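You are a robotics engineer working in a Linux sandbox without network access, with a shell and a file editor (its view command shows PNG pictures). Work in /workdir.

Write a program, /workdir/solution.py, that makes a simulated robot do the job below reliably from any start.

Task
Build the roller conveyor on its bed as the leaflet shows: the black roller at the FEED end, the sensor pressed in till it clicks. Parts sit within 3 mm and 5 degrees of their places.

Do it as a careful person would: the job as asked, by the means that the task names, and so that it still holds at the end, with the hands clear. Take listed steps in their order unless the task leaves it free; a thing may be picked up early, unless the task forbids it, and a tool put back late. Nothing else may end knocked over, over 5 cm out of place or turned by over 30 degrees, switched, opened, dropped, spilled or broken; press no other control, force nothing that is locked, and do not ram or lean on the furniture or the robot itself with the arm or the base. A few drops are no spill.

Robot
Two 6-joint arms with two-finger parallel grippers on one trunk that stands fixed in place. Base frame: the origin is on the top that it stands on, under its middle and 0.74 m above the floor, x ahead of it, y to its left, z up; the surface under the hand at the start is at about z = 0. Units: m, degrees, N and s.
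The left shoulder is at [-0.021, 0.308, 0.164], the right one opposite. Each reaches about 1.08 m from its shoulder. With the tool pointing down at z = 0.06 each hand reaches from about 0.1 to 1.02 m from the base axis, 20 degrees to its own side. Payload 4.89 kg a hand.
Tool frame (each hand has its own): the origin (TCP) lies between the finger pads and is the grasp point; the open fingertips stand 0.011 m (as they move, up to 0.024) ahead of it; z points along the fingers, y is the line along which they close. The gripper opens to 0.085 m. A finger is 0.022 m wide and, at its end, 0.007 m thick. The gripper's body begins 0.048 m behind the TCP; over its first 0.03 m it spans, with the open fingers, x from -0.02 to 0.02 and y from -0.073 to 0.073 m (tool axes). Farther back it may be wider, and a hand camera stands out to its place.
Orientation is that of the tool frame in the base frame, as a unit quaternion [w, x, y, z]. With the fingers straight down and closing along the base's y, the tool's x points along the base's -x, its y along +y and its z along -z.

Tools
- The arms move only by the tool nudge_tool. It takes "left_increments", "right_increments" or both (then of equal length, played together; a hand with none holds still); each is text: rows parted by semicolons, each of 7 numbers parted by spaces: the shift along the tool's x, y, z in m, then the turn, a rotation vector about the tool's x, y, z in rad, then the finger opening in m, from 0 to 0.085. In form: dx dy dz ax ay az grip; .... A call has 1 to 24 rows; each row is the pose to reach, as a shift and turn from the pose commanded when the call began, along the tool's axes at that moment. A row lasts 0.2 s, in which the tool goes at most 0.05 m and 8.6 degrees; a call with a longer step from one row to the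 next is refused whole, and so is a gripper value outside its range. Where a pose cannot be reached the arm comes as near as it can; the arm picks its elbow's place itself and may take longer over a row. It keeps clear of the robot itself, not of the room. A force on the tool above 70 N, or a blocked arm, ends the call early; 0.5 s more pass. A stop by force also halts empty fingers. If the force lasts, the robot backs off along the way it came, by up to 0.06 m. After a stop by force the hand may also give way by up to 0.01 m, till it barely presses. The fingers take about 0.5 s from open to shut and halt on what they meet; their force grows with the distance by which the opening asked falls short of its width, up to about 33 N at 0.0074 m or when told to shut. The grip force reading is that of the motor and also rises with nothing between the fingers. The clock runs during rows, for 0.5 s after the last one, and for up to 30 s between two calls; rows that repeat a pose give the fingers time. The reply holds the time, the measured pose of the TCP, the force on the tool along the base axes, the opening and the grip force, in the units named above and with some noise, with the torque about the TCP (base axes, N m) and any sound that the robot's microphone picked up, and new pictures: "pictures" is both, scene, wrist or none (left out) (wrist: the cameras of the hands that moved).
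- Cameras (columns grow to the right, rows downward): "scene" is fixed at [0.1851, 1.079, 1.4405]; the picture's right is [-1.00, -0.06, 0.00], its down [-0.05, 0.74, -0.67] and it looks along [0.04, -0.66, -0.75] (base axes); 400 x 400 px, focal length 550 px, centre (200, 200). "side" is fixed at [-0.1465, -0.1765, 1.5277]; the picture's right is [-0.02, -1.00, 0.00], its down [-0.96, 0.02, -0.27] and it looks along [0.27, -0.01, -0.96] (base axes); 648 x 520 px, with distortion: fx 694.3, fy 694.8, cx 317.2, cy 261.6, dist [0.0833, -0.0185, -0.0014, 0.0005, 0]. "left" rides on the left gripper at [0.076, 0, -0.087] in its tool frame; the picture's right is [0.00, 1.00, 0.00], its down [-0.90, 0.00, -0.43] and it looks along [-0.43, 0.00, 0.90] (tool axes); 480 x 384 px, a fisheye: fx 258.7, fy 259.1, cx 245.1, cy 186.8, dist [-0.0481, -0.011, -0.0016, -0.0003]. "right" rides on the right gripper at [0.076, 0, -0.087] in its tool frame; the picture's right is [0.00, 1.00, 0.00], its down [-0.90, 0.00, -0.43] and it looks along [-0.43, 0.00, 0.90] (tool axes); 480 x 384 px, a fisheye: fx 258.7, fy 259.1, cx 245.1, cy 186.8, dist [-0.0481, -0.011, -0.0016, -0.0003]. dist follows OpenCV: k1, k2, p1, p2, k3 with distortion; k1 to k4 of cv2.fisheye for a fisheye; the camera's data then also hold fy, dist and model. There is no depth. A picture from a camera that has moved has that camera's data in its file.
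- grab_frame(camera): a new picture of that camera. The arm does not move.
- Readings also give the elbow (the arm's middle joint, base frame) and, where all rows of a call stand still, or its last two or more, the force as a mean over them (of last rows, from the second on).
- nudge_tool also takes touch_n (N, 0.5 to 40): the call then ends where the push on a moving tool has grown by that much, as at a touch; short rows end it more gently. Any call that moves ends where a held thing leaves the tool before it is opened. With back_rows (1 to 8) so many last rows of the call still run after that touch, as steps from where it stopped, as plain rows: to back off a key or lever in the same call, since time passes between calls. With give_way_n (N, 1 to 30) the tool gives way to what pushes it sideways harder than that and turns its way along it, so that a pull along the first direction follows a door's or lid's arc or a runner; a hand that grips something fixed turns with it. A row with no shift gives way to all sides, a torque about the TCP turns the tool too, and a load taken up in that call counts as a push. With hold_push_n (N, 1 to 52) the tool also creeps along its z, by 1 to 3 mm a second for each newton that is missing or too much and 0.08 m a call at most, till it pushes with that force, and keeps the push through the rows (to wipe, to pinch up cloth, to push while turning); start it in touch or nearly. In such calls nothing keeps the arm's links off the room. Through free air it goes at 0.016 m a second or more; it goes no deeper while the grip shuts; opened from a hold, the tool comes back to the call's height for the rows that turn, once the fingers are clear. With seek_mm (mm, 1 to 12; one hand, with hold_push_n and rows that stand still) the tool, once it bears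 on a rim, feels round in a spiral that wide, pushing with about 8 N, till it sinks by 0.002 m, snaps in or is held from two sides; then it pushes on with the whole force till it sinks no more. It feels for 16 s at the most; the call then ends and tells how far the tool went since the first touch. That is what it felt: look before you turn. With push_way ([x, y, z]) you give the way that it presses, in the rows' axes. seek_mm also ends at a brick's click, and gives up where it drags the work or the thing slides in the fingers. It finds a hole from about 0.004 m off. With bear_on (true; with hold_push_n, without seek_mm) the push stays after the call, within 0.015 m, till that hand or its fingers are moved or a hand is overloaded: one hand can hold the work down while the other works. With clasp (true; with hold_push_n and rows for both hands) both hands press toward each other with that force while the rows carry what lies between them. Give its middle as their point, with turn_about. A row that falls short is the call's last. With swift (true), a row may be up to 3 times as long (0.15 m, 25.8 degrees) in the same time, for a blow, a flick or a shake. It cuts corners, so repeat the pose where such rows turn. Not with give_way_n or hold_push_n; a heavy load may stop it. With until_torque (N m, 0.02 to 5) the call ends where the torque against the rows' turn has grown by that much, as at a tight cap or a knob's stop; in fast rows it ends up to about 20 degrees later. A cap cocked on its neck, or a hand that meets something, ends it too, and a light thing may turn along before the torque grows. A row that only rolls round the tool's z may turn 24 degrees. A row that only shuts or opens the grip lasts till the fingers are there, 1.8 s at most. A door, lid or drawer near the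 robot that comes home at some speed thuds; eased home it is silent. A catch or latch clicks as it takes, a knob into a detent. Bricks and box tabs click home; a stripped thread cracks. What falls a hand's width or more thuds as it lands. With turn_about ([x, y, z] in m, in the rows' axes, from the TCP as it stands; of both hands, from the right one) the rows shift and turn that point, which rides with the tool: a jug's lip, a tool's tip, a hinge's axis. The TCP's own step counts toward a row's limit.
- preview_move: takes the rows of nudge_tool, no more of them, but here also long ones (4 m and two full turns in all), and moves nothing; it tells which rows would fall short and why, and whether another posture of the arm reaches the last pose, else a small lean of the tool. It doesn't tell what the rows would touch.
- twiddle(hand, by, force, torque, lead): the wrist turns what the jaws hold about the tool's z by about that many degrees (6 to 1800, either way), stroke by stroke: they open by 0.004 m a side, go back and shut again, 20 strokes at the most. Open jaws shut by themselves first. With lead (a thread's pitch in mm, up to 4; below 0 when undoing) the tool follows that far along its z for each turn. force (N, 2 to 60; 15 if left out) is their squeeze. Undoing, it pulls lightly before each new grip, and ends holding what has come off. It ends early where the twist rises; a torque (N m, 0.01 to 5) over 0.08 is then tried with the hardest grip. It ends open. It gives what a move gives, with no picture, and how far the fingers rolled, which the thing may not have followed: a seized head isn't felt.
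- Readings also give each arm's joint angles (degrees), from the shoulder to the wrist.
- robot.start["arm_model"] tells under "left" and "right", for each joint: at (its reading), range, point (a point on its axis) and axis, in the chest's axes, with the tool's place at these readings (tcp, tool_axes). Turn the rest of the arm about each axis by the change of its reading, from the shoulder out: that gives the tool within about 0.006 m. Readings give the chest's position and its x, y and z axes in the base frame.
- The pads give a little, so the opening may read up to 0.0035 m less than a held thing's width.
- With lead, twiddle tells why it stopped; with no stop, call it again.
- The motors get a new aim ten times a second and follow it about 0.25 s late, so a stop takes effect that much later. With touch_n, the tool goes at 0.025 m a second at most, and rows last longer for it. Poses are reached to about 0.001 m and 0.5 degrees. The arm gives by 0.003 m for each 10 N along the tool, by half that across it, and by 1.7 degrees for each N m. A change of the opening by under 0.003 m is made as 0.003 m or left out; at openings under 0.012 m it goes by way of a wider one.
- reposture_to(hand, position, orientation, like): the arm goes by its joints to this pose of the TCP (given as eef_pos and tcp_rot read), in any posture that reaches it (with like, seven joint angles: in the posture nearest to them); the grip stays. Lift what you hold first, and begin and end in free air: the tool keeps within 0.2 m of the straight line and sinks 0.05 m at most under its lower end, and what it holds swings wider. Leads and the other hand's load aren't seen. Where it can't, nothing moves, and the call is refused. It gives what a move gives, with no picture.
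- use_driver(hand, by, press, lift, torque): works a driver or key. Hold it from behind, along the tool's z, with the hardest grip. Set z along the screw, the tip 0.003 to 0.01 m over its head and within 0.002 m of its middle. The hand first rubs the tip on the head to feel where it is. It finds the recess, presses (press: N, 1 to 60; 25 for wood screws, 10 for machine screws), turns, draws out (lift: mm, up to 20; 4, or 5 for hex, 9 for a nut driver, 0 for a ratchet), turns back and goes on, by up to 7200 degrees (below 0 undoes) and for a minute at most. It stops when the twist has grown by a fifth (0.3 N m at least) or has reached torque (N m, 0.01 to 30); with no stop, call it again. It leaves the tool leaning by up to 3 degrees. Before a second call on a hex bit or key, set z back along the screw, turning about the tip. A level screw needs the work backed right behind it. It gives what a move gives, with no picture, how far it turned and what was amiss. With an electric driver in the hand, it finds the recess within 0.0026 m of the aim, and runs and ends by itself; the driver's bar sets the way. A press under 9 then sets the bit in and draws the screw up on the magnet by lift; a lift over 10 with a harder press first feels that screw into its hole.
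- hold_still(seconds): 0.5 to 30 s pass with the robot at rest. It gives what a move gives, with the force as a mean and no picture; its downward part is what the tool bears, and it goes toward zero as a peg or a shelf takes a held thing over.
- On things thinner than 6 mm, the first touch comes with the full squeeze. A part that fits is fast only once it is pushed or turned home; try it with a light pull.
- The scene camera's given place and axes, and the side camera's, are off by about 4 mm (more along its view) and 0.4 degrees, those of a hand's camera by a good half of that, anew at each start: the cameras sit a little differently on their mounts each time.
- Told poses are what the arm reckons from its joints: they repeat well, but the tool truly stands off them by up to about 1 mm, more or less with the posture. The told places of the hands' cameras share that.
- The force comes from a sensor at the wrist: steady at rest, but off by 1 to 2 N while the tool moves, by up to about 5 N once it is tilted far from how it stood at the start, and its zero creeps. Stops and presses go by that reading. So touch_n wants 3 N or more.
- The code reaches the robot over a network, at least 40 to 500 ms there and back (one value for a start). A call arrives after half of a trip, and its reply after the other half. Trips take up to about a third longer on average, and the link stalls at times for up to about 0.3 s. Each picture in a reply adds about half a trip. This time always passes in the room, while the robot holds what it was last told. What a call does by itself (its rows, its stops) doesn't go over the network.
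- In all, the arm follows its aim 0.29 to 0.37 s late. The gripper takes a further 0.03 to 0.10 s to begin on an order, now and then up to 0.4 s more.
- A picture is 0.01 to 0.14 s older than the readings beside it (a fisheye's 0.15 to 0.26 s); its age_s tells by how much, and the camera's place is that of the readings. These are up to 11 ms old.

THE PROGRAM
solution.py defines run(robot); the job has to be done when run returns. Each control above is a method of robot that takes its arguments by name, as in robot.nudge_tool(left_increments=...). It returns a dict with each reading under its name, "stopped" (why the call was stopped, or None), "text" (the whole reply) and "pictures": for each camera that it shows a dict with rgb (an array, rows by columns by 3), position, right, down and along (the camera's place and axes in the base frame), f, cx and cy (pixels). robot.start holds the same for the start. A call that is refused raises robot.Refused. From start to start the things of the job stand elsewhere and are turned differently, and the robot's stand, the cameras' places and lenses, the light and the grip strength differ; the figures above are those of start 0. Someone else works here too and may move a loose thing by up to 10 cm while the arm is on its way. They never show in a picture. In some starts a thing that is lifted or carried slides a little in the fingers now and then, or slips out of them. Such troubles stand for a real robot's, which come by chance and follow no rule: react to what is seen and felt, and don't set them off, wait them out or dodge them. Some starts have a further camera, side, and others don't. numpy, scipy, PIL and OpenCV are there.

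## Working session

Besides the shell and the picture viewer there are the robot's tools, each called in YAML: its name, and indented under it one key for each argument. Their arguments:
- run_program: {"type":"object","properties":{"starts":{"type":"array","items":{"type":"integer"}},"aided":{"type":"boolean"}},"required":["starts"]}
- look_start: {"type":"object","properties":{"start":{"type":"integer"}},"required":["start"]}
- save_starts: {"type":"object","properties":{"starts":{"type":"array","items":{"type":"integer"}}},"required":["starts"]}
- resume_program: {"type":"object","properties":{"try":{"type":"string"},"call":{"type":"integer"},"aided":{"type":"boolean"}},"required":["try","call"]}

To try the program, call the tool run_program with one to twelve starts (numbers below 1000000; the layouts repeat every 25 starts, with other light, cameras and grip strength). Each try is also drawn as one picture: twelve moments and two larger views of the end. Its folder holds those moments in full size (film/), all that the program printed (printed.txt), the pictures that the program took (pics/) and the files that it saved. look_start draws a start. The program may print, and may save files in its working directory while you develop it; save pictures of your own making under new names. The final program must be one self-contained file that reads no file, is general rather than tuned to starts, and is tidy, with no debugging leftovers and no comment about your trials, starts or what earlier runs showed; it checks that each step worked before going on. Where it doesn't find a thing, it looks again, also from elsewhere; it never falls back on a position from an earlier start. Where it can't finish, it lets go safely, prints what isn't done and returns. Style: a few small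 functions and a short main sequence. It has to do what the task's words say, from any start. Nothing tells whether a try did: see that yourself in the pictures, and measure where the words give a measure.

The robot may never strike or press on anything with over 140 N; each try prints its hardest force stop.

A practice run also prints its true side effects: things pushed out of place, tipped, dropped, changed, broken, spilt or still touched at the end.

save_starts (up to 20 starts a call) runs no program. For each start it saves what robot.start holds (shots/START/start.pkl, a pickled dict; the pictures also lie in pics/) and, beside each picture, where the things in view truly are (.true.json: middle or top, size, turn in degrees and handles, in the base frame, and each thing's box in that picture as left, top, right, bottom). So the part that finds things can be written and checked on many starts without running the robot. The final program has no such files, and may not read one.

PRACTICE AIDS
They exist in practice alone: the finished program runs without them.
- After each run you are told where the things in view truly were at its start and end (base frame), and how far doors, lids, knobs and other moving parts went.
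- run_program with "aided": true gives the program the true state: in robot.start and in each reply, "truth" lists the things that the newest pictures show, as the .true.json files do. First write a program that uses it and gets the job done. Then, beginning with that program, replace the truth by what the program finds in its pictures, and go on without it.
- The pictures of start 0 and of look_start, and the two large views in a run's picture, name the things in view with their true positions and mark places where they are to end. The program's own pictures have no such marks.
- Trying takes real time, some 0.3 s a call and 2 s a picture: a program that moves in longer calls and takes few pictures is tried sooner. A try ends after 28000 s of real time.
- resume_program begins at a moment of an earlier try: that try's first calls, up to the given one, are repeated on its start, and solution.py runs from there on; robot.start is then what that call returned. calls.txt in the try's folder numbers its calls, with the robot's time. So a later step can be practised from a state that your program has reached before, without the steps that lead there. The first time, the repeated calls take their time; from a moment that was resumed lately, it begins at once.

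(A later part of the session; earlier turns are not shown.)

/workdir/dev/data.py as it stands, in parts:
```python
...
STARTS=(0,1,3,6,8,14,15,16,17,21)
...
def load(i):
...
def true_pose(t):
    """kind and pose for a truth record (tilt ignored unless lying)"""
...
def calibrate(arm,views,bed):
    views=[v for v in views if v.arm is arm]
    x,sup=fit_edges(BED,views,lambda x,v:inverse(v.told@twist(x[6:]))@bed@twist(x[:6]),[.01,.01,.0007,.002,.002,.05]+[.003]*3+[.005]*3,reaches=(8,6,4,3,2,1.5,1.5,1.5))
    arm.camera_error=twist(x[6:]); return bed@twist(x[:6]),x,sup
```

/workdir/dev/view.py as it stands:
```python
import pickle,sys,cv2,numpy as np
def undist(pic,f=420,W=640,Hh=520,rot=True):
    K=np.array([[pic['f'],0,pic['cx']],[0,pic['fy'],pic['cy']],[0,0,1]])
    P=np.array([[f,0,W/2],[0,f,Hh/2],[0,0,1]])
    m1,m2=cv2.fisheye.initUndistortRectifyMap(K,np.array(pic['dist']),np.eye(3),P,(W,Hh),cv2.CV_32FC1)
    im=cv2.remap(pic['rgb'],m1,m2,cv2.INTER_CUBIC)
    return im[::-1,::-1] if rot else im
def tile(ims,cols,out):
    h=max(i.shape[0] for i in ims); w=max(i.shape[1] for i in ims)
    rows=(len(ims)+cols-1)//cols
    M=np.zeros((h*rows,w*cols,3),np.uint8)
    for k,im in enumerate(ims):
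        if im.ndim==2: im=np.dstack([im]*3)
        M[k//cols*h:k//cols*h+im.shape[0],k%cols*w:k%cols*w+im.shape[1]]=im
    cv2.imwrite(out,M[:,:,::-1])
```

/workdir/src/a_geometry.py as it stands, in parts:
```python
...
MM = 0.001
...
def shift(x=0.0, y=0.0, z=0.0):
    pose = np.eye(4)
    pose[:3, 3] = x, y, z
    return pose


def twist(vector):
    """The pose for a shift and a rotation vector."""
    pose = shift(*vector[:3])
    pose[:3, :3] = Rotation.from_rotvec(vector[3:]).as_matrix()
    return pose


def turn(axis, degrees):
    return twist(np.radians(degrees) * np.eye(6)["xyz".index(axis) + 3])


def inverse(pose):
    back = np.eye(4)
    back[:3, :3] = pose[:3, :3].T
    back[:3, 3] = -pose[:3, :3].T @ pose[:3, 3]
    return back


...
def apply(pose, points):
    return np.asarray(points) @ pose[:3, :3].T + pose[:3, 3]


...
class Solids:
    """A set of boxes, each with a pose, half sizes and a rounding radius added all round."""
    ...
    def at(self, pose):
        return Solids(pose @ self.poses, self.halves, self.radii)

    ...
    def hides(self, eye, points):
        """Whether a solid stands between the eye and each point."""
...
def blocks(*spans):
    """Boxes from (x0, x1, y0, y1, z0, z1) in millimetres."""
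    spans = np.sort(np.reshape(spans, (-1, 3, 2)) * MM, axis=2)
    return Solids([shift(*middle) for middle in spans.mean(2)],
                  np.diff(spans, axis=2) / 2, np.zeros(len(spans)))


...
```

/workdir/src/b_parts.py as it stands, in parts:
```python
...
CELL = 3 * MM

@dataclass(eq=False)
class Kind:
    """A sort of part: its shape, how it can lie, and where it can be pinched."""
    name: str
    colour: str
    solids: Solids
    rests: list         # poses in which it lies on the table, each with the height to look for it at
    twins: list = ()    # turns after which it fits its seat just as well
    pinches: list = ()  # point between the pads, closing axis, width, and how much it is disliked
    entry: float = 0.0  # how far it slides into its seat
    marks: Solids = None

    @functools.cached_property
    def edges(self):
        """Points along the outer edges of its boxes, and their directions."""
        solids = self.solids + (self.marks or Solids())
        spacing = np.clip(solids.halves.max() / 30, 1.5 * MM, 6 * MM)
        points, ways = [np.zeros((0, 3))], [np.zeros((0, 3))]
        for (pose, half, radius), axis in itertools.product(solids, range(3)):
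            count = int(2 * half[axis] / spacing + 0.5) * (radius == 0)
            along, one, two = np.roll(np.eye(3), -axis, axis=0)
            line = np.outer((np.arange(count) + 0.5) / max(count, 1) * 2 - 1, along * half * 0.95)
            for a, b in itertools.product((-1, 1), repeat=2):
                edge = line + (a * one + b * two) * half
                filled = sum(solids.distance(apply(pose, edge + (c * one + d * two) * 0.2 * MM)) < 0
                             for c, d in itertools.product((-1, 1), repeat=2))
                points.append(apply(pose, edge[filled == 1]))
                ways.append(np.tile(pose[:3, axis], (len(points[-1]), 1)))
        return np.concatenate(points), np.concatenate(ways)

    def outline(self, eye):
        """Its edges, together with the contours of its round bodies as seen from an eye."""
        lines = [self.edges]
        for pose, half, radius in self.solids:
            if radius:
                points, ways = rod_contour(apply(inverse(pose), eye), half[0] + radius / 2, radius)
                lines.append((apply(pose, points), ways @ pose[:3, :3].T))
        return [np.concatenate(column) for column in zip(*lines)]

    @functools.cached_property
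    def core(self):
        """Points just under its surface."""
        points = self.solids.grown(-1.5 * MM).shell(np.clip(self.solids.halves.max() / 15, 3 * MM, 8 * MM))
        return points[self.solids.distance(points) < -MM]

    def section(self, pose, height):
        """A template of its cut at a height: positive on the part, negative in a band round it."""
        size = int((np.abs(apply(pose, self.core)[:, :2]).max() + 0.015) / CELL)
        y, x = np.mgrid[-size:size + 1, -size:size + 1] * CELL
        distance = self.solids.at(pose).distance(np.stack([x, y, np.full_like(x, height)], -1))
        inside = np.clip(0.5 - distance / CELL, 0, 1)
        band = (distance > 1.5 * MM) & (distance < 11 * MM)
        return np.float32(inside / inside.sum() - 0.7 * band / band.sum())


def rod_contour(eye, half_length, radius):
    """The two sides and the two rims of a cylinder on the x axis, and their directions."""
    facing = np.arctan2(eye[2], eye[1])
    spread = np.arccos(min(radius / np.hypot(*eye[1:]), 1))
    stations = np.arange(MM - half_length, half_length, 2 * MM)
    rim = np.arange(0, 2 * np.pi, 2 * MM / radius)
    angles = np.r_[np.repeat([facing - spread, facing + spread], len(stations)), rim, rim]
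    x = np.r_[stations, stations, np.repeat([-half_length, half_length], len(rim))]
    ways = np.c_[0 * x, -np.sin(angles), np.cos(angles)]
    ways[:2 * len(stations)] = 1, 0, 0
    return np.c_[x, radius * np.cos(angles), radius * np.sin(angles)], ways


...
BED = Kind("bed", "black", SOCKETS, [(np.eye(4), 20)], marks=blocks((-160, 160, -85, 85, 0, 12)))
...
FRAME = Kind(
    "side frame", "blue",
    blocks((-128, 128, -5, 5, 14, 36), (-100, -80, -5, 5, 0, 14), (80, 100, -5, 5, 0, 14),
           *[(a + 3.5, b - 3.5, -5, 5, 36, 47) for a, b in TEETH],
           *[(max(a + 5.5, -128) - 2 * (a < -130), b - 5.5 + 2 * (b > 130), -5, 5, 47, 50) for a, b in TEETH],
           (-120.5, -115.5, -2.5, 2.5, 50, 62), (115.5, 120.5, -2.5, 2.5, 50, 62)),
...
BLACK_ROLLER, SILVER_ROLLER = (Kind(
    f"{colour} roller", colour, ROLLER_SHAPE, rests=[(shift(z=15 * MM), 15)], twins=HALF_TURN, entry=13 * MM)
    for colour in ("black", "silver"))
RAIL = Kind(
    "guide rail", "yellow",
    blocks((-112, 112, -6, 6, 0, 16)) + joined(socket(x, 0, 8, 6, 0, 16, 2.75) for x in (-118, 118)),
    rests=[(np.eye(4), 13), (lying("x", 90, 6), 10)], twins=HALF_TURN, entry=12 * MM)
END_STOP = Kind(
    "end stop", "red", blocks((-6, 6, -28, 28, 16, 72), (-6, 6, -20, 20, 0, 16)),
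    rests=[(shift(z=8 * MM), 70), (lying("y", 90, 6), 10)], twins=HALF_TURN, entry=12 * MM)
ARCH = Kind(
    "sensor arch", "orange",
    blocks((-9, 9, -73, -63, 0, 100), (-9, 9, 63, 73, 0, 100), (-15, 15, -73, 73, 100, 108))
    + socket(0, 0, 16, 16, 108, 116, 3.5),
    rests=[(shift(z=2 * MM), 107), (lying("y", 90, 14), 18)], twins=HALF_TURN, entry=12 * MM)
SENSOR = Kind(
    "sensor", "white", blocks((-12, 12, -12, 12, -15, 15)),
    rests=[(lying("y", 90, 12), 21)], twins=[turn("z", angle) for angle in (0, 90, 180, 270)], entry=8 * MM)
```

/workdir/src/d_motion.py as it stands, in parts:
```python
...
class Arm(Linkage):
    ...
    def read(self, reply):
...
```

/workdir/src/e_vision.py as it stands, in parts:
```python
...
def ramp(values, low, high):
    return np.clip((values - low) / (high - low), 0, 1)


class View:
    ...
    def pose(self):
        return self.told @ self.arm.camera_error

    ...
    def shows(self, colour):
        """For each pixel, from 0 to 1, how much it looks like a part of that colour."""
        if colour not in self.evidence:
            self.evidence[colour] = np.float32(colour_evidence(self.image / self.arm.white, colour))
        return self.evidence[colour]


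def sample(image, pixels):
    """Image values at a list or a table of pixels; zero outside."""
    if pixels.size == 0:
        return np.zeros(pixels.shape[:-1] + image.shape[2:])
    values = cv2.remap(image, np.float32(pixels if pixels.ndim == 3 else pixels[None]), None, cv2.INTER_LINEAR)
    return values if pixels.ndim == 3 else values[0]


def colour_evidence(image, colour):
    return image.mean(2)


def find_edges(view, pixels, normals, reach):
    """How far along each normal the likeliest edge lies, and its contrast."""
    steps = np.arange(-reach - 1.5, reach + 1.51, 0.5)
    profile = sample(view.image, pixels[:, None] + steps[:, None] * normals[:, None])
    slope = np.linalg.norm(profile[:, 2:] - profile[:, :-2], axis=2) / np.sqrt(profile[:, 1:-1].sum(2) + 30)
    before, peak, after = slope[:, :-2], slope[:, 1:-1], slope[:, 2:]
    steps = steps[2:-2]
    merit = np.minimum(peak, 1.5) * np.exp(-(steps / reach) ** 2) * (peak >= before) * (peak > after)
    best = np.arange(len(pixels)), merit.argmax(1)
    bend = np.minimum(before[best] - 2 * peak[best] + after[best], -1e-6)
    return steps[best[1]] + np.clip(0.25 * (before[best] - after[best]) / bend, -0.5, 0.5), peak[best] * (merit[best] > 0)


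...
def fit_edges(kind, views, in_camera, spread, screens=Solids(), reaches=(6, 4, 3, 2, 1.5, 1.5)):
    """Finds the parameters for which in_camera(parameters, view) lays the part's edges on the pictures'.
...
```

View /workdir/dev/v.png

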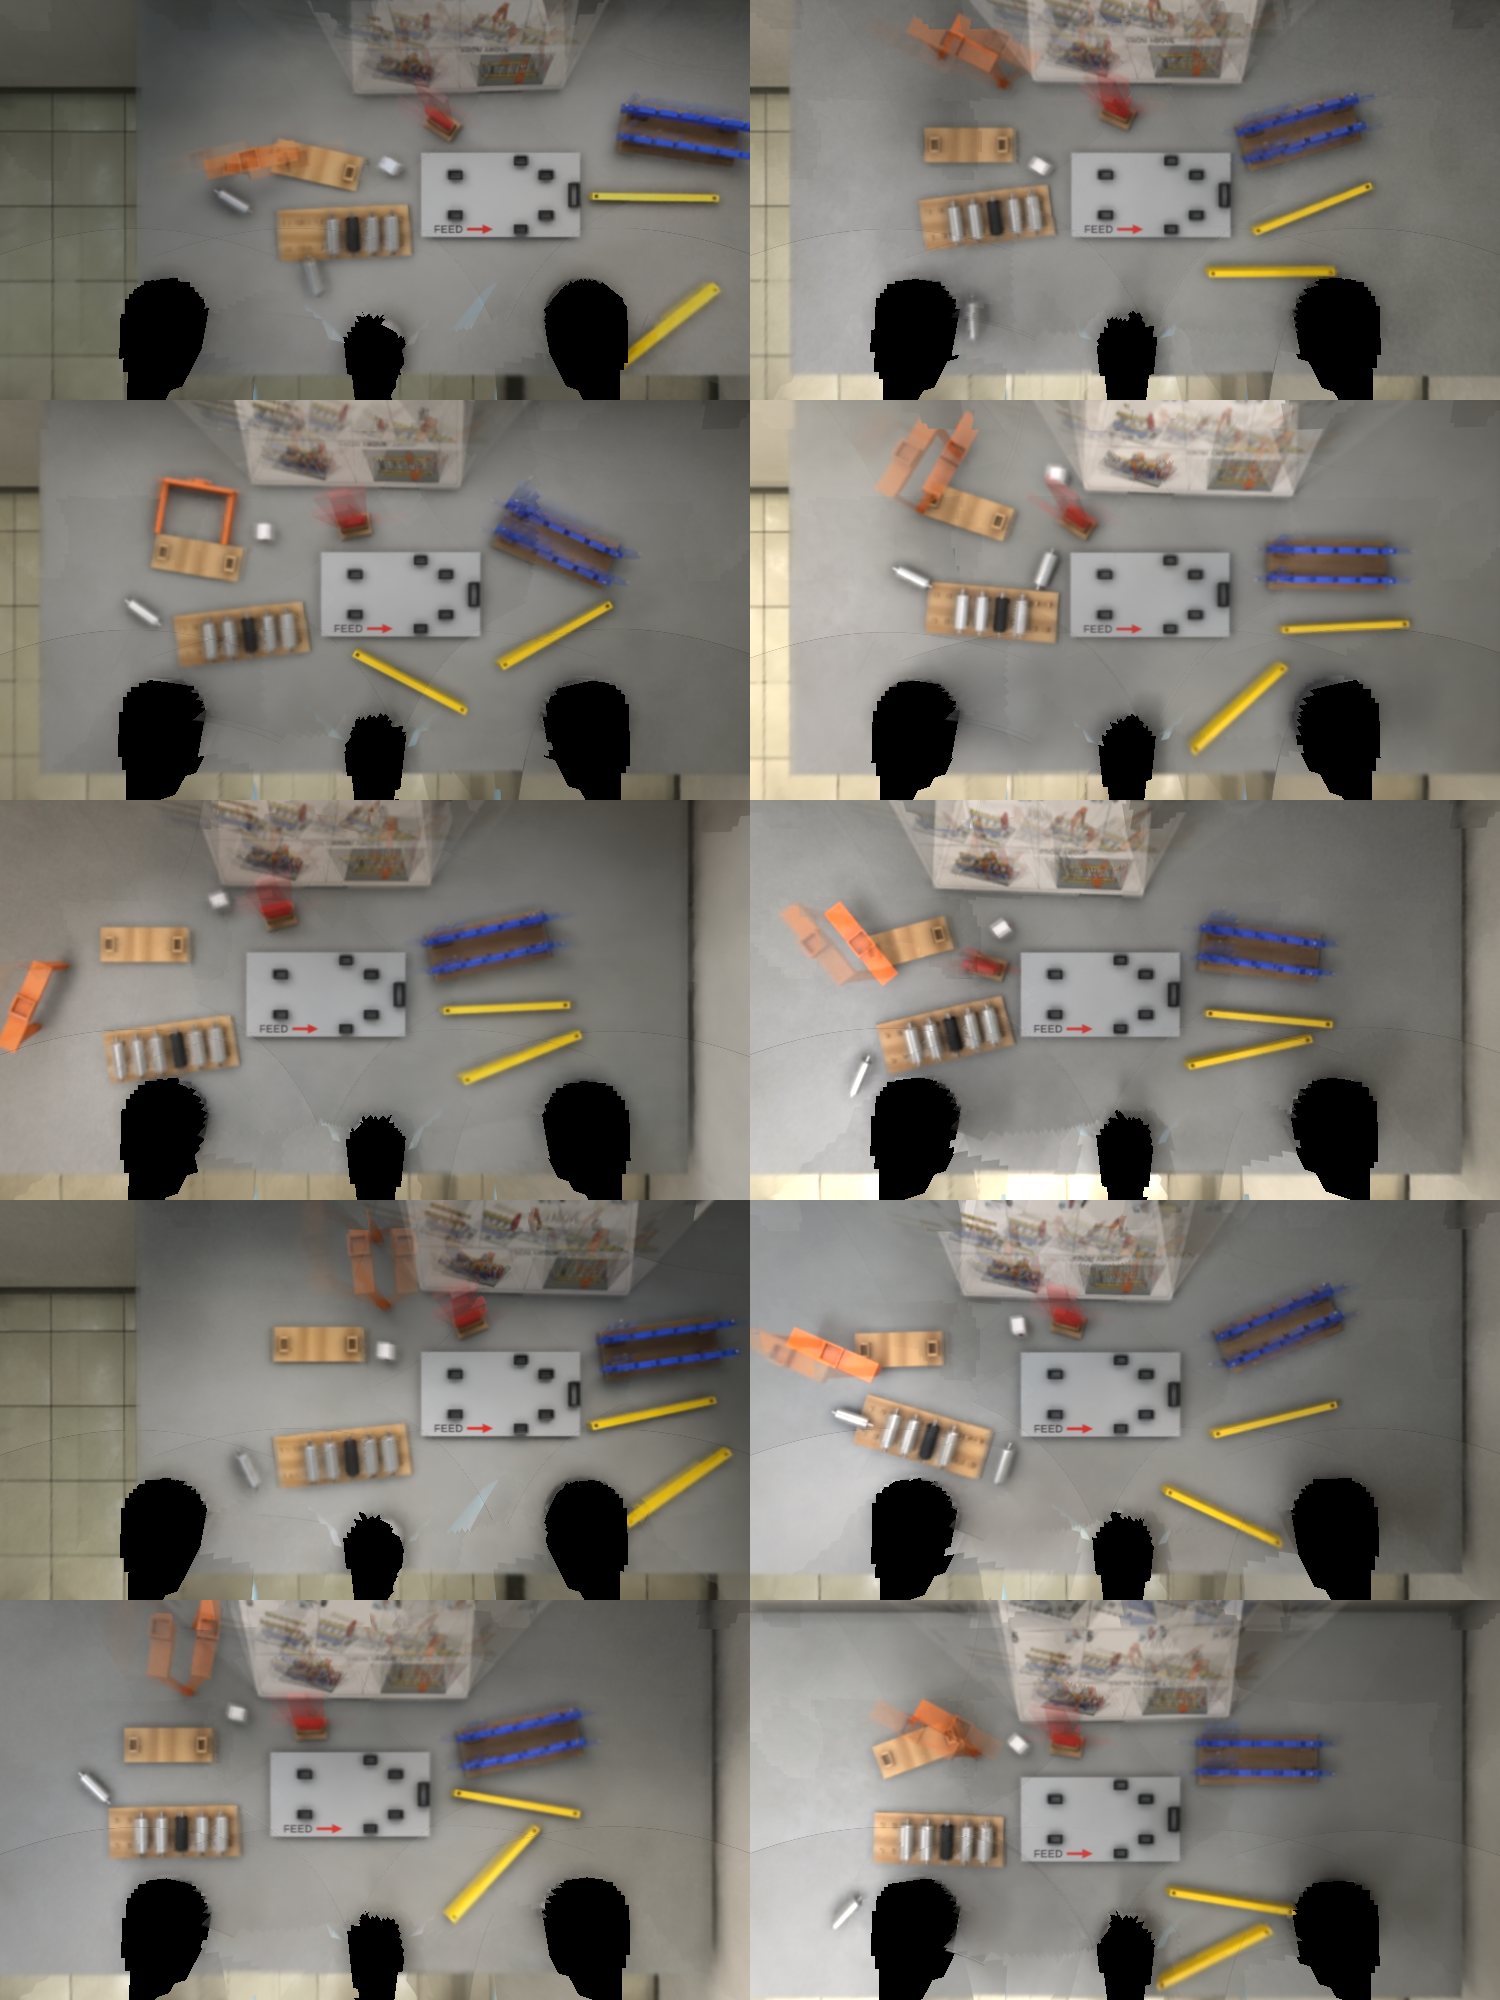

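```bash
cd /workdir; python - <<'E'
p='src/b_parts.py'
s=open(p).read()
a=s.index("    def section(self"); b=s.index("def rod_contour")
s=s[:a]+'''    def section(self, pose, height):
        """A template of its cut at a height: positive on the part, negative in a band round it."""
        points = level_grid(np.linalg.norm(apply(pose, self.core)[:, :2], axis=1).max() + 0.015, height)
        distance = self.solids.at(pose).distance(points)
        inside = np.clip(0.5 - distance / CELL, 0, 1)
        band = (distance > 1.5 * MM) & (distance < 11 * MM)
        return np.float32(inside / inside.sum() - band / band.sum())

    @functools.cached_property
    def templates(self):
        """For each way to lie: the pose, and a template for each of some heights."""
        return [(pose, {height * MM: self.section(pose, height * MM)}) for pose, height in self.rests]


def level_grid(reach, height):
    """A square of points round the z axis, rows along y and columns along x."""
    size = int(reach / CELL)
    y, x = np.mgrid[-size:size + 1, -size:size + 1] * CELL
    return np.stack([x, y, np.full_like(x, height)], -1)


'''+s[b:]
s+='''
SHEET = turn("x", 62)
PRINTS = blocks((35, 165, 10, 82, -4, 4), (-150, -50, 28, 72, -4, 4), (-185, -120, 112, 145, -4, 4),
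                (-98, -48, 112, 150, -4, 4), (15, 80, 112, 145, -4, 4), (102, 175, 98, 118, -4, 4)).at(SHEET)
LEAFLET = Kind("leaflet", "ink", blocks((-210, 210, 0, 300, -3, 0)).at(SHEET), [],
               marks=blocks((35, 165, 10, 82, 0, 0.5)).at(SHEET))


def leaflet_templates():
    """The pictures on the lower part of the sheet, and the paper between them."""
    grids = [level_grid(0.24, height * MM) for height in (6, 20, 35, 50, 65, 80, 95, 110, 125, 145)]
    sheet = np.array([np.abs(LEAFLET.solids.distance(points)) < CELL for points in grids])
    ink = sheet & np.array([PRINTS.distance(points) < 0 for points in grids])
    weights = np.float32(ink / ink.sum() - (sheet & ~ink) / (sheet & ~ink).sum())
    return [(np.eye(4), {points[0, 0, 2]: template for points, template in zip(grids, weights)})]


LEAFLET.templates = leaflet_templates()
'''
open(p,'w').write(s)
p='src/e_vision.py'
s=open(p).read()
s=s.replace('''def colour_evidence(image, colour):
    return image.mean(2)
''','''HUES = {"blue": (229, 14, 0.3), "yellow": (49, 7, 0.4), "orange": (19, 7, 0.48), "red": (0, 7, 0.3)}


def colour_evidence(image, colour):
    hue, saturation, value = cv2.split(cv2.cvtColor(np.float32(image), cv2.COLOR_RGB2HSV))
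    if colour in HUES:
        middle, width, palest = HUES[colour]
        off = np.abs((hue - middle + 180) % 360 - 180)
        return ramp(off, width + 4, width) * ramp(saturation, palest, palest + 0.12)
    grey = ramp(saturation, 0.35, 0.15)
    return {"black": ramp(value, 0.6, 0.35) * ramp(saturation, 0.45, 0.25),
            "silver": grey * ramp(np.log(value + 0.01), -1.0, 0.4),
            "white": grey * ramp(np.log(value + 0.01), -0.4, 0.5),
            "ink": ramp(np.log(image.min(2) + 0.01), 0, -1.4)}[colour]
''')
s+='''

@dataclass(eq=False)
class Thing:
    """A part, or a fixture, where it was last seen."""
    kind: Kind
    pose: np.ndarray
    support: float = 0.0

    @property
    def solids(self):
        return (self.kind.solids + (self.kind.marks or Solids())).at(self.pose)

    @property
    def middle(self):
        return apply(self.pose, self.kind.core.mean(0))


def plan_view(views, colour, points, screens):
    """A colour's evidence on a level grid, averaged over the views that see each point."""
    total, weights = np.full(points.shape[:2], 0.004), np.full(points.shape[:2], 0.01)
    for view in views:
        pixels, eye = view.pixels(points), view.pose[:3, 3]
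        weight = sample(view.clear, pixels) * (eye[2] / np.linalg.norm(points - eye, axis=2)) ** 4 / eye[2]
        total += weight * sample(view.shows(colour), pixels)
        weights += weight
    return np.float32(total / weights)


def candidates(kind, views, area, screens):
    """Poses within an area (x0, x1, y0, y1) at which the kind's templates match, the best first."""
    y, x = np.mgrid[area[2]:area[3]:CELL, area[0]:area[1]:CELL]
    found = []
    for rest, templates in kind.templates:
        plans = {height: plan_view(views, kind.colour, np.stack([x, y, np.full_like(x, height)], -1), screens)
                 for height in templates}
        size = len(next(iter(templates.values())))
        symmetric = all(np.allclose(t, t[::-1, ::-1], atol=1e-5) for t in templates.values())
        yaws = np.arange(-110, -69, 4) if kind is LEAFLET else np.arange(0, 180 if symmetric else 360, 270 / size)
        best, best_yaw = np.zeros(x.shape, np.float32), np.zeros(x.shape)
        for yaw in yaws:
            spin = cv2.getRotationMatrix2D((size // 2, size // 2), -yaw, 1)
            match = sum(cv2.filter2D(plans[height], -1, cv2.warpAffine(template, spin, (size, size)),
                                     borderType=cv2.BORDER_REPLICATE) for height, template in templates.items())
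            best_yaw[match > best] = yaw
            best = np.maximum(best, match)
        peaks = (best == cv2.dilate(best, np.ones((11, 11)))) & (best > 0.08)
        found += [(best[k], shift(x[k], y[k]) @ turn("z", best_yaw[k]) @ rest) for k in zip(*np.nonzero(peaks))]
    return sorted(found, key=lambda match: -match[0])


def refit(thing, views, screens=Solids(), spread=(0.005, 0.005, 0.003, 0.04, 0.04, 0.08), **options):
    """The thing with its pose fitted to the views."""
    pivot = shift(*thing.middle)
    rest = inverse(pivot) @ thing.pose
    state, support = fit_edges(thing.kind, views, lambda state, view: inverse(view.pose) @ pivot @ twist(state) @ rest,
                               spread, screens, **options)
    return Thing(thing.kind, pivot @ twist(state) @ rest, support)


def colour_share(thing, views, screens=Solids()):
    """How much of the thing's visible surface has its colour."""
    points = apply(thing.pose, thing.kind.core)
    values = []
    for view in views:
        pixels = view.pixels(points)
        seen = (sample(view.clear, pixels) > 0.99) & ~screens.hides(view.pose[:3, 3], points)
        values.append(sample(view.shows(thing.kind.colour), pixels[seen]))
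    values = np.concatenate(values)
    return values.sum() / (len(values) + 5)
'''
open(p,'w').write(s)
E
cat >> dev/data.py <<'E'
def prep(i):
    A,V,T=load(i)
    bed=true_pose([t for t in T if t['name']=='conveyor bed'][0])[1]
    for a in A.values():
        calibrate(a,V,bed)
        P=apply(bed,np.c_[np.linspace(-.06,.06,30),np.zeros(30),np.full(30,.012)])
        a.white=np.median([np.median(sample(v.image,v.pixels(P)),0) for v in V if v.arm is a and sample(v.clear,v.pixels(P)).mean()>0.9],0)
    return A,V,T,bed
def err(th,T):
    best=(9,0)
    for t in T:
        k,p=true_pose(t)
        if t['name']=='leaflet': k,p=LEAFLET,shift(*t['centre'][:2])@turn('z',t['yaw'])@shift(0,-0.096)
        if k is th.kind:
            c=(k.core.min(0)+k.core.max(0))/2 if k not in(BED,LEAFLET) else np.zeros(3)
            d=np.linalg.norm(apply(th.pose,c)-apply(p,c))
            ax=1 if k in(ARCH,END_STOP) else 2 if k is SENSOR else 0
            a=np.degrees(np.arctan2(*th.pose[1::-1,ax])-np.arctan2(*p[1::-1,ax])); a=(a+90)%180-90
            if d<best[0]: best=(d,a)
    return best[0]*1000,best[1]
E
cat > dev/t3.py <<'E'
from data import *
import time
for i in [int(a) for a in sys.argv[1:]] or STARTS:
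    A,V,T,bed=prep(i); print('start',i)
    area=(bed[0,3]-.37,bed[0,3]+.43,bed[1,3]-.73,bed[1,3]+.73)
    for k,n in ((BED,1),(LEAFLET,1),(FRAME,2),(RAIL,2),(END_STOP,1),(ARCH,1),(BLACK_ROLLER,1),(SILVER_ROLLER,5),(SENSOR,1)):
        t0=time.time(); VV=V[:8] if k in(BED,LEAFLET) else V
        C=candidates(k,VV,area,Solids()); t1=time.time(); out=[]
        for sc,p in C[:n+(3 if k in(SILVER_ROLLER,SENSOR) else 1)]:
            th0=Thing(k,p); th=refit(th0,VV); e=err(th,T)
            out.append(f'[{sc:.2f} s{th.support:.2f} c{colour_share(th,VV):.2f} {err(th0,T)[0]:.0f}>{e[0]:.1f} {e[1]:.1f}]' if e[0]<30 else f'({sc:.2f} s{th.support:.2f} c{colour_share(th,VV):.2f})')
        print(f' {k.name[:6]:6} {t1-t0:.1f}s',*out)
E
cd dev; python t3.py 0 1 3
```

```text
start 0
 bed    1.0s [0.65 s0.84 c0.83 1>1.0 -0.0] (0.18 s0.31 c0.28)
 leafle 1.6s [0.37 s0.86 c0.39 3>4.0 -0.4] (0.24 s0.20 c0.39)
 side f 1.7s [0.84 s0.84 c0.92 0>0.8 0.4] [0.73 s0.83 c0.94 5>2.5 0.4] (0.48 s0.40 c0.54)
 guide  1.4s [0.81 s0.91 c0.87 2>5.1 -0.3] [0.80 s0.91 c0.86 4>3.4 -0.0] [0.78 s0.81 c0.92 2>2.2 0.2]
 end st 1.0s [0.61 s0.84 c0.92 1>1.2 0.0] (0.30 s0.37 c0.35)
 sensor 1.6s [0.74 s0.81 c0.88 4>1.6 -0.3] (0.18 s0.10 c0.00)
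 black  0.5s [0.67 s0.79 c0.82 5>0.7 -0.7] (0.48 s0.37 c0.50)
 silver 0.5s [0.38 s0.77 c0.52 4>0.8 -0.6] [0.34 s0.68 c0.45 4>2.2 -1.8] [0.33 s0.73 c0.47 4>2.1 -1.3] (0.24 s0.40 c0.66) (0.23 s0.33 c0.52) [0.21 s0.52 c0.45 5>2.0 0.6] (0.19 s0.36 c0.45) (0.19 s0.55 c0.48)
 sensor 0.5s [0.48 s0.84 c0.49 1>1.7 21.1] (0.23 s0.57 c0.20) (0.21 s0.40 c0.28) (0.19 s0.51 c0.18)
start 1
 bed    1.0s [0.58 s0.82 c0.75 1>1.4 -0.0] (0.18 s0.33 c0.34)
 leafle 1.6s [0.39 s0.89 c0.23 3>3.8 -0.5] (0.23 s0.20 c0.33)
 side f 1.7s [0.84 s0.68 c0.88 3>2.6 -0.0] [0.79 s0.70 c0.92 2>1.5 0.3] (0.39 s0.37 c0.34)
 guide  1.4s [0.77 s0.78 c0.94 3>3.5 -0.3] [0.72 s0.90 c0.99 1>3.8 -0.2] [0.68 s0.64 c0.97 3>2.9 -0.0]
 end st 0.9s [0.48 s0.79 c0.94 1>1.5 -0.5] (0.36 s0.42 c0.47)
 sensor 1.6s [0.75 s0.83 c0.96 4>1.7 -0.4] (0.20 s0.29 c0.33)
 black  0.4s [0.71 s0.72 c0.82 3>1.4 0.0] (0.44 s0.41 c0.54)
 silver 0.5s [0.45 s0.75 c0.55 4>6.3 0.5] [0.44 s0.69 c0.59 4>0.7 -0.5] [0.43 s0.68 c0.49 4>7.6 0.6] [0.43 s0.64 c0.54 4>0.2 -0.1] (0.24 s0.42 c0.64) (0.21 s0.49 c0.64) (0.20 s0.34 c0.67) (0.20 s0.39 c0.64)
 sensor 0.5s [0.62 s0.83 c0.61 1>1.5 7.0] (0.30 s0.56 c0.30) (0.29 s0.57 c0.27) (0.29 s0.72 c0.28)
start 3
 bed    1.0s [0.55 s0.85 c0.74 1>0.6 0.0] (0.17 s0.20 c0.27)
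 leafle 1.7s [0.37 s0.93 c0.24 5>4.0 0.1] (0.22 s0.18 c0.32)
 side f 1.8s [0.70 s0.75 c0.90 1>1.4 -0.2] [0.67 s0.81 c0.93 3>0.6 -0.2] [0.33 s0.36 c0.49 36>29.5 -1.3]
 guide  1.5s [0.75 s0.76 c0.99 2>0.9 0.5] [0.69 s0.78 c0.99 2>1.4 -0.2] [0.66 s0.91 c0.99 1>0.6 0.4]
 end st 0.9s [0.49 s0.81 c0.94 1>1.1 0.3] (0.35 s0.33 c0.45)
 sensor 1.6s [0.71 s0.89 c0.96 2>0.9 0.2] [0.47 s0.65 c0.51 7>7.0 0.1]
 black  0.4s [0.65 s0.76 c0.81 7>2.4 -0.3] (0.46 s0.35 c0.51)
 silver 0.5s [0.40 s0.70 c0.47 4>4.7 0.3] [0.38 s0.56 c0.48 4>5.3 -0.6] [0.36 s0.63 c0.44 4>3.0 -0.5] [0.34 s0.57 c0.47 3>1.5 1.8] (0.24 s0.38 c0.37) [0.24 s0.41 c0.69 3>1.8 0.4] (0.23 s0.37 c0.46) (0.22 s0.37 c0.66)
 sensor 0.4s [0.56 s0.93 c0.58 0>1.3 -3.8] (0.32 s0.43 c0.38) (0.32 s0.47 c0.32) (0.26 s0.51 c0.22)
```

```bash
cd /workdir/dev; cat > t4.py <<'E'
from data import *
from view import tile
ims=[]
for i in STARTS:
    A,V,T,bed=prep(i)
    R=[t for t in T if t['name']=='roller']; R.sort(key=lambda t:t['centre'][2])
    for t in (R[0],R[-1]):
        k,p=true_pose(t); row=[]
        G=apply(p,np.stack([*np.mgrid[-.06:.06:.0005,-.03:.03:.0005],np.zeros((240,120))],-1))
        for v in sorted(V,key=lambda v:np.linalg.norm(v.pose[:3,3]-p[:3,3])):
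            px=v.pixels(G)
            if sample(v.clear,px).mean()>.8: row.append(np.uint8(np.clip(sample(v.image,px)/v.arm.white*150,0,255)))
        row=(row+[row[0]*0]*4)[:4]; ims.append(np.hstack(row))
tile(ims,4,'v.png')
E
python t4.py
```

```text
(no output)
```

View /workdir/dev/v.png

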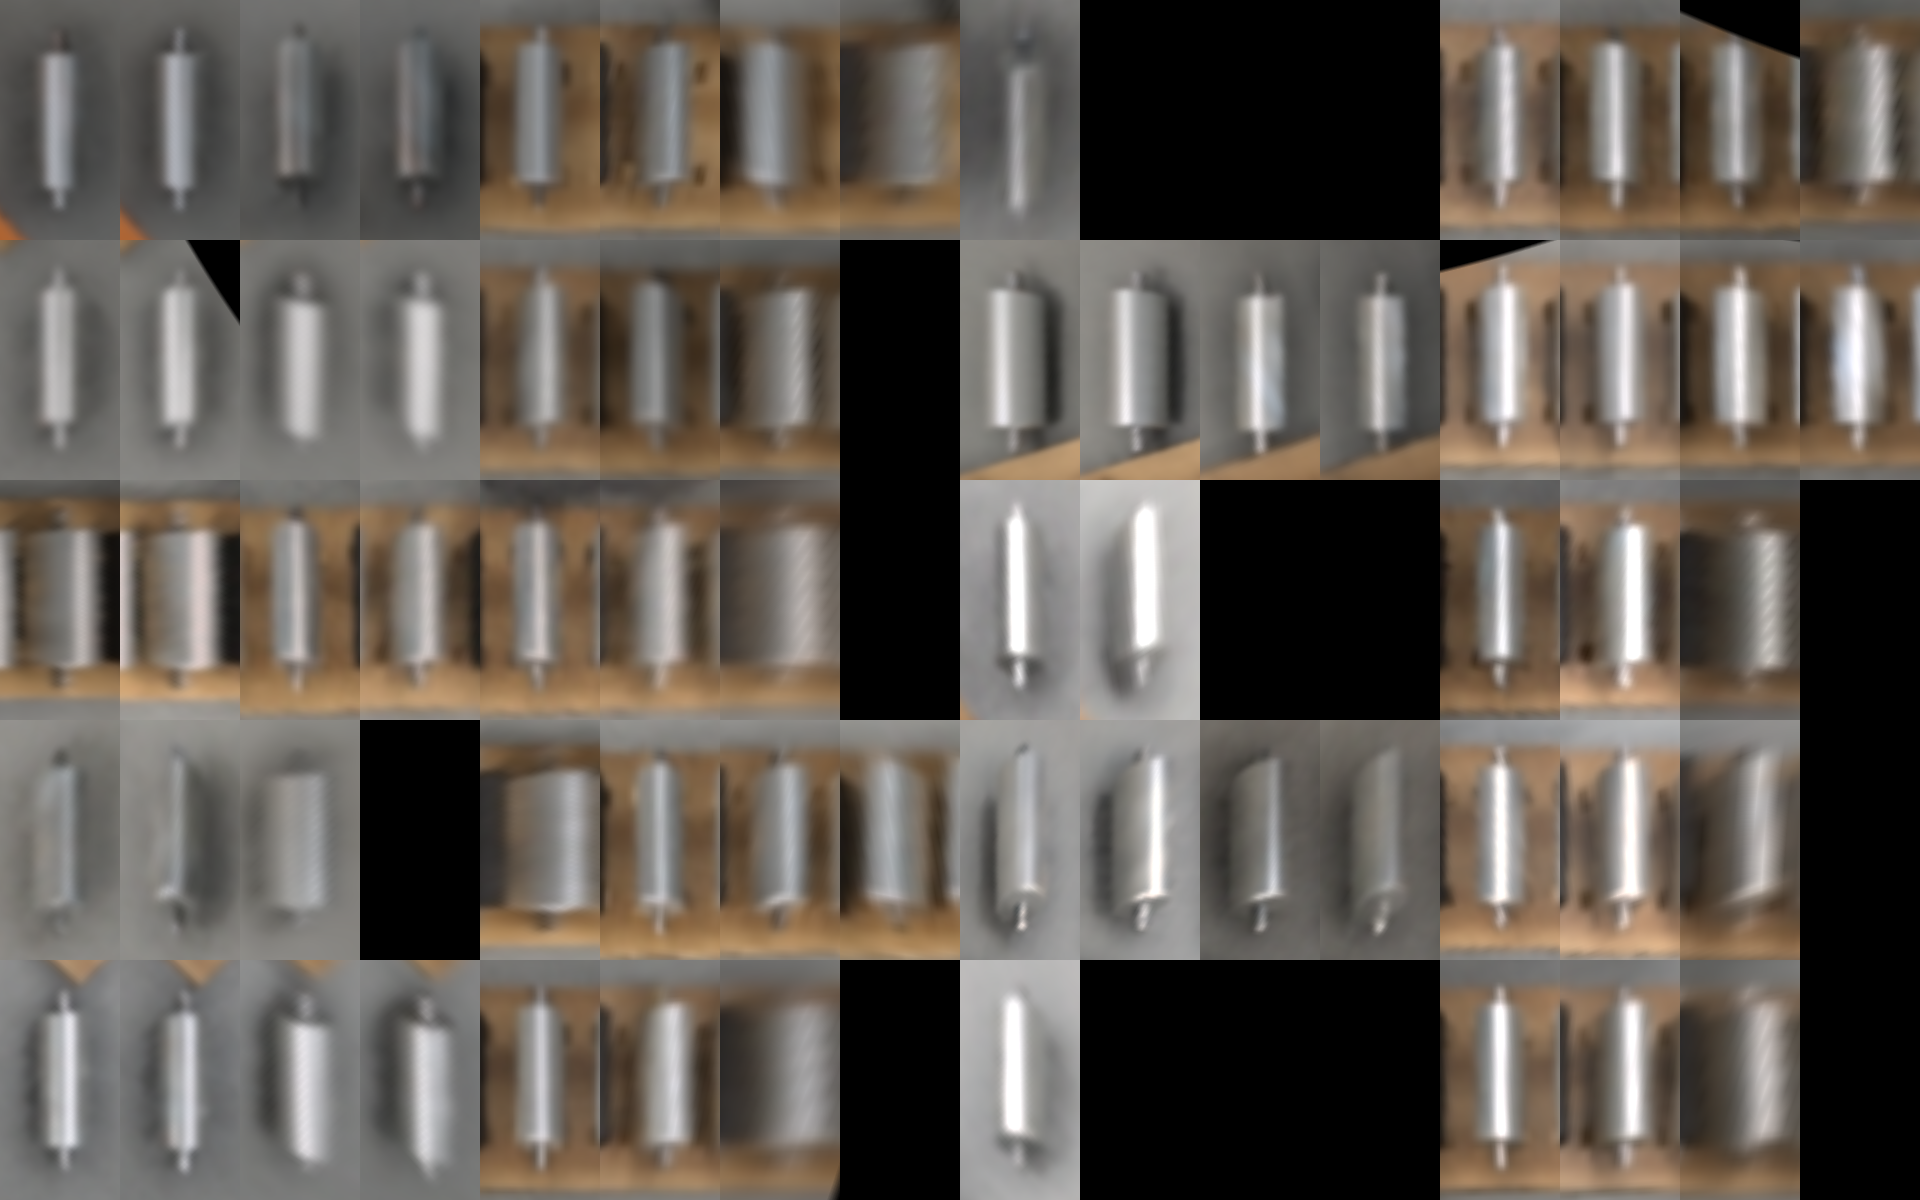

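```bash
cd /workdir; python - <<'E'
p='src/e_vision.py'
s=open(p).read()
s=s.replace('''def find_edges(view, pixels, normals, reach):
    """How far along each normal the likeliest edge lies, and its contrast."""
    steps = np.arange(-reach - 1.5, reach + 1.51, 0.5)
    profile = sample(view.image, pixels[:, None] + steps[:, None] * normals[:, None])
    slope = np.linalg.norm(profile[:, 2:] - profile[:, :-2], axis=2) / np.sqrt(profile[:, 1:-1].sum(2) + 30)
''','''def find_edges(view, pixels, normals, reach, shiny):
    """How far along each normal the likeliest edge lies, and its contrast; on shiny parts hue counts most."""
    steps = np.arange(-reach - 1.5, reach + 1.51, 0.5)
    profile = sample(view.image, pixels[:, None] + steps[:, None] * normals[:, None])
    change = profile[:, 2:] - profile[:, :-2]
    if shiny:
        change = 2.5 * change - 2 * change.mean(2, keepdims=True)
    slope = np.linalg.norm(change, axis=2) / np.sqrt(profile[:, 1:-1].sum(2) + 30)
''')
s=s.replace("find_edges(view, pixels, normals, reach)\n","find_edges(view, pixels, normals, reach, kind is SILVER_ROLLER)\n")
s=s.replace('''    total, weights = np.full(points.shape[:2], 0.004), np.full(points.shape[:2], 0.01)
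    for view in views:
        pixels, eye = view.pixels(points), view.pose[:3, 3]
        weight = sample(view.clear, pixels) * (eye[2] / np.linalg.norm(points - eye, axis=2)) ** 4 / eye[2]
        total += weight * sample(view.shows(colour), pixels)
        weights += weight
    return np.float32(total / weights)
''','''    total, weights = np.full(points.shape[:2], 0.002), np.full(points.shape[:2], 0.01)
    for view in views:
        pixels, eye = view.pixels(points), view.pose[:3, 3]
        seen, evidence = sample(view.clear, pixels), sample(view.shows(colour), pixels)
        if colour in ("silver", "white"):
            disc = cv2.getStructuringElement(cv2.MORPH_ELLIPSE, (13, 13))
            evidence = np.clip(2.5 * cv2.morphologyEx(np.maximum(evidence, seen < 1), cv2.MORPH_TOPHAT, disc), 0, 1)
        weight = seen * (eye[2] / np.linalg.norm(points - eye, axis=2)) ** 4 / eye[2]
        total += weight * evidence
        weights += weight
    return np.float32(total / weights)
''')
open(p,'w').write(s)
E
cat > dev/t3.py <<'E'
from data import *
import time
KS=dict(b=(BED,1),l=(LEAFLET,1),f=(FRAME,2),r=(RAIL,2),e=(END_STOP,1),a=(ARCH,1),k=(BLACK_ROLLER,1),s=(SILVER_ROLLER,5),w=(SENSOR,1))
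for i in [int(a) for a in sys.argv[2:]] or STARTS:
    A,V,T,bed=prep(i)
    area=(bed[0,3]-.36,bed[0,3]+.42,bed[1,3]-.72,bed[1,3]+.72)
    for k,n in [KS[c] for c in sys.argv[1]]:
        t0=time.time(); VV=V[:8] if k in(BED,LEAFLET) else V
        C=candidates(k,VV,area,Solids()); t1=time.time(); out=[]
        for sc,p in C[:n+(3 if k in(SILVER_ROLLER,) else 1)]:
            th0=Thing(k,p); th=refit(th0,VV); e=err(th,T)
            out.append(f'[{sc:.2f} s{th.support:.2f} c{colour_share(th,VV):.2f} {e[0]:.1f} {e[1]:.0f} z{th.pose[2,3]*1000:.0f}]' if e[0]<20 else f'({sc:.2f} s{th.support:.2f} @{th.pose[0,3]:.2f},{th.pose[1,3]:.2f})')
        print(i,f'{k.name[:6]:6}',*out)
E
cd dev; python t3.py s; python t3.py wk
```

```text
0 silver [0.68 s0.81 c0.52 1.4 -1 z19] [0.62 s0.73 c0.45 1.8 -1 z20] [0.51 s0.46 c0.44 4.2 2 z16] [0.49 s0.75 c0.47 1.8 -1 z20] (0.48 s0.45 @0.24,-0.34) (0.41 s0.49 @0.53,-0.04) (0.39 s0.27 @0.31,0.06) (0.39 s0.38 @0.24,-0.18)
1 silver [0.71 s0.67 c0.49 7.2 1 z13] [0.71 s0.75 c0.55 5.8 1 z14] [0.66 s0.69 c0.55 1.2 0 z19] [0.63 s0.73 c0.59 1.1 0 z18] (0.43 s0.44 @0.55,0.10) (0.40 s0.34 @0.24,-0.14) (0.38 s0.52 @0.55,-0.10) (0.38 s0.48 @0.55,-0.15)
3 silver [0.69 s0.75 c0.51 2.5 1 z20] [0.65 s0.74 c0.47 1.7 -0 z19] [0.62 s0.72 c0.52 0.9 -1 z18] [0.60 s0.40 c0.68 5.2 2 z16] [0.53 s0.69 c0.49 2.2 -0 z20] (0.43 s0.39 @0.24,-0.14) (0.40 s0.49 @0.54,0.16) (0.33 s0.30 @0.24,0.05)
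6 silver [0.75 s0.72 c0.72 1.7 -0 z20] [0.74 s0.79 c0.74 0.7 0 z19] [0.60 s0.65 c0.67 2.0 0 z20] [0.56 s0.47 c0.76 5.7 4 z16] [0.48 s0.57 c0.67 1.8 -0 z11] (0.46 s0.49 @0.53,-0.04) (0.36 s0.50 @0.52,-0.20) (0.35 s0.51 @0.52,-0.23)
8 silver [0.70 s0.81 c0.58 1.3 0 z19] [0.64 s0.70 c0.65 3.2 0 z15] [0.62 s0.81 c0.63 1.9 1 z19] [0.61 s0.70 c0.55 2.1 1 z19] [0.56 s0.78 c0.55 1.4 0 z18] (0.45 s0.43 @0.24,0.01) (0.36 s0.64 @0.54,0.02) (0.35 s0.37 @0.24,0.17)
14 silver [0.66 s0.75 c0.58 1.4 -1 z19] [0.65 s0.68 c0.62 1.2 -1 z19] [0.61 s0.72 c0.54 1.3 1 z19] [0.56 s0.65 c0.53 0.5 1 z18] (0.50 s0.54 @0.53,0.29) (0.37 s0.39 @0.24,-0.04) (0.37 s0.58 @0.53,0.10) (0.36 s0.56 @0.52,0.04)
15 silver [0.66 s0.78 c0.57 0.9 0 z18] [0.60 s0.79 c0.57 1.8 0 z19] [0.57 s0.82 c0.54 1.5 0 z19] [0.50 s0.75 c0.52 1.0 0 z18] (0.48 s0.45 @0.24,-0.34) (0.38 s0.45 @0.53,-0.23) (0.38 s0.41 @0.24,-0.17) (0.35 s0.38 @0.53,-0.18)
16 silver [0.72 s0.72 c0.65 1.1 -0 z17] [0.71 s0.70 c0.69 1.2 0 z18] [0.64 s0.73 c0.60 1.7 -0 z18] [0.57 s0.53 c0.78 3.0 -2 z17] (0.48 s0.50 @0.52,0.25) (0.43 s0.41 @0.24,-0.04) (0.36 s0.19 @0.43,0.21) (0.35 s0.36 @0.24,0.13)
17 silver [0.72 s0.68 c0.62 1.4 -0 z19] [0.69 s0.75 c0.64 1.6 -0 z20] [0.64 s0.71 c0.61 1.0 -0 z19] [0.57 s0.80 c0.62 2.1 -0 z20] [0.53 s0.50 c0.71 4.4 0 z9] (0.44 s0.40 @0.24,-0.04) (0.41 s0.36 @0.52,0.15) (0.39 s0.55 @0.52,-0.05)
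21 silver [0.67 s0.72 c0.66 0.9 1 z19] [0.64 s0.65 c0.52 5.1 0 z14] [0.63 s0.69 c0.56 1.2 -0 z18] [0.57 s0.57 c0.51 1.0 -3 z17] (0.52 s0.40 @0.06,-0.28) (0.40 s0.41 @0.47,0.08) (0.39 s0.39 @0.19,-0.04) (0.35 s0.31 @0.42,0.23)
0 sensor [0.75 s0.84 c0.49 1.7 21 z13] (0.64 s0.29 @0.37,-0.16)
0 black  [0.66 s0.78 c0.82 0.7 -1 z19] (0.47 s0.38 @0.31,-0.40)
1 sensor [0.77 s0.84 c0.61 1.5 7 z13] (0.57 s0.28 @0.37,0.04)
1 black  [0.71 s0.74 c0.82 1.5 0 z19] (0.45 s0.44 @0.30,-0.20)
3 sensor [0.77 s0.93 c0.58 1.3 -4 z13] (0.60 s0.28 @0.37,0.04)
3 black  [0.66 s0.76 c0.81 2.4 -0 z19] (0.45 s0.38 @0.32,-0.20)
6 sensor [0.73 s0.79 c0.57 1.5 5 z13] (0.67 s0.56 @0.26,0.33)
6 black  [0.69 s0.76 c0.81 1.6 -1 z16] (0.48 s0.32 @0.31,-0.20)
8 sensor [0.80 s0.78 c0.36 0.5 8 z12] (0.60 s0.36 @0.24,0.03)
8 black  [0.64 s0.82 c0.79 1.3 1 z19] (0.47 s0.46 @0.30,-0.05)
14 sensor [0.80 s0.81 c0.47 1.2 16 z13] (0.59 s0.65 @0.23,0.42)
14 black  [0.63 s0.78 c0.81 1.3 -0 z19] (0.45 s0.41 @0.32,-0.10)
15 sensor [0.78 s0.95 c0.47 0.8 -24 z12] (0.65 s0.44 @0.24,-0.32)
15 black  [0.65 s0.71 c0.81 1.2 -0 z18] (0.49 s0.45 @0.30,-0.40)
16 sensor [0.83 s0.88 c0.51 0.6 -0 z12] (0.62 s0.58 @0.21,0.44)
16 black  [0.65 s0.78 c0.77 1.2 -0 z18] (0.45 s0.45 @0.30,-0.10)
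17 sensor [0.82 s0.82 c0.36 1.6 -58 z13] (0.61 s0.54 @0.25,0.35)
17 black  [0.71 s0.78 c0.82 2.1 -0 z19] (0.49 s0.44 @0.30,-0.10)
21 sensor [0.79 s0.85 c0.53 0.1 1 z12] (0.63 s0.62 @0.23,0.43)
21 black  [0.69 s0.79 c0.76 3.1 0 z19] (0.46 s0.40 @0.25,-0.10)
```

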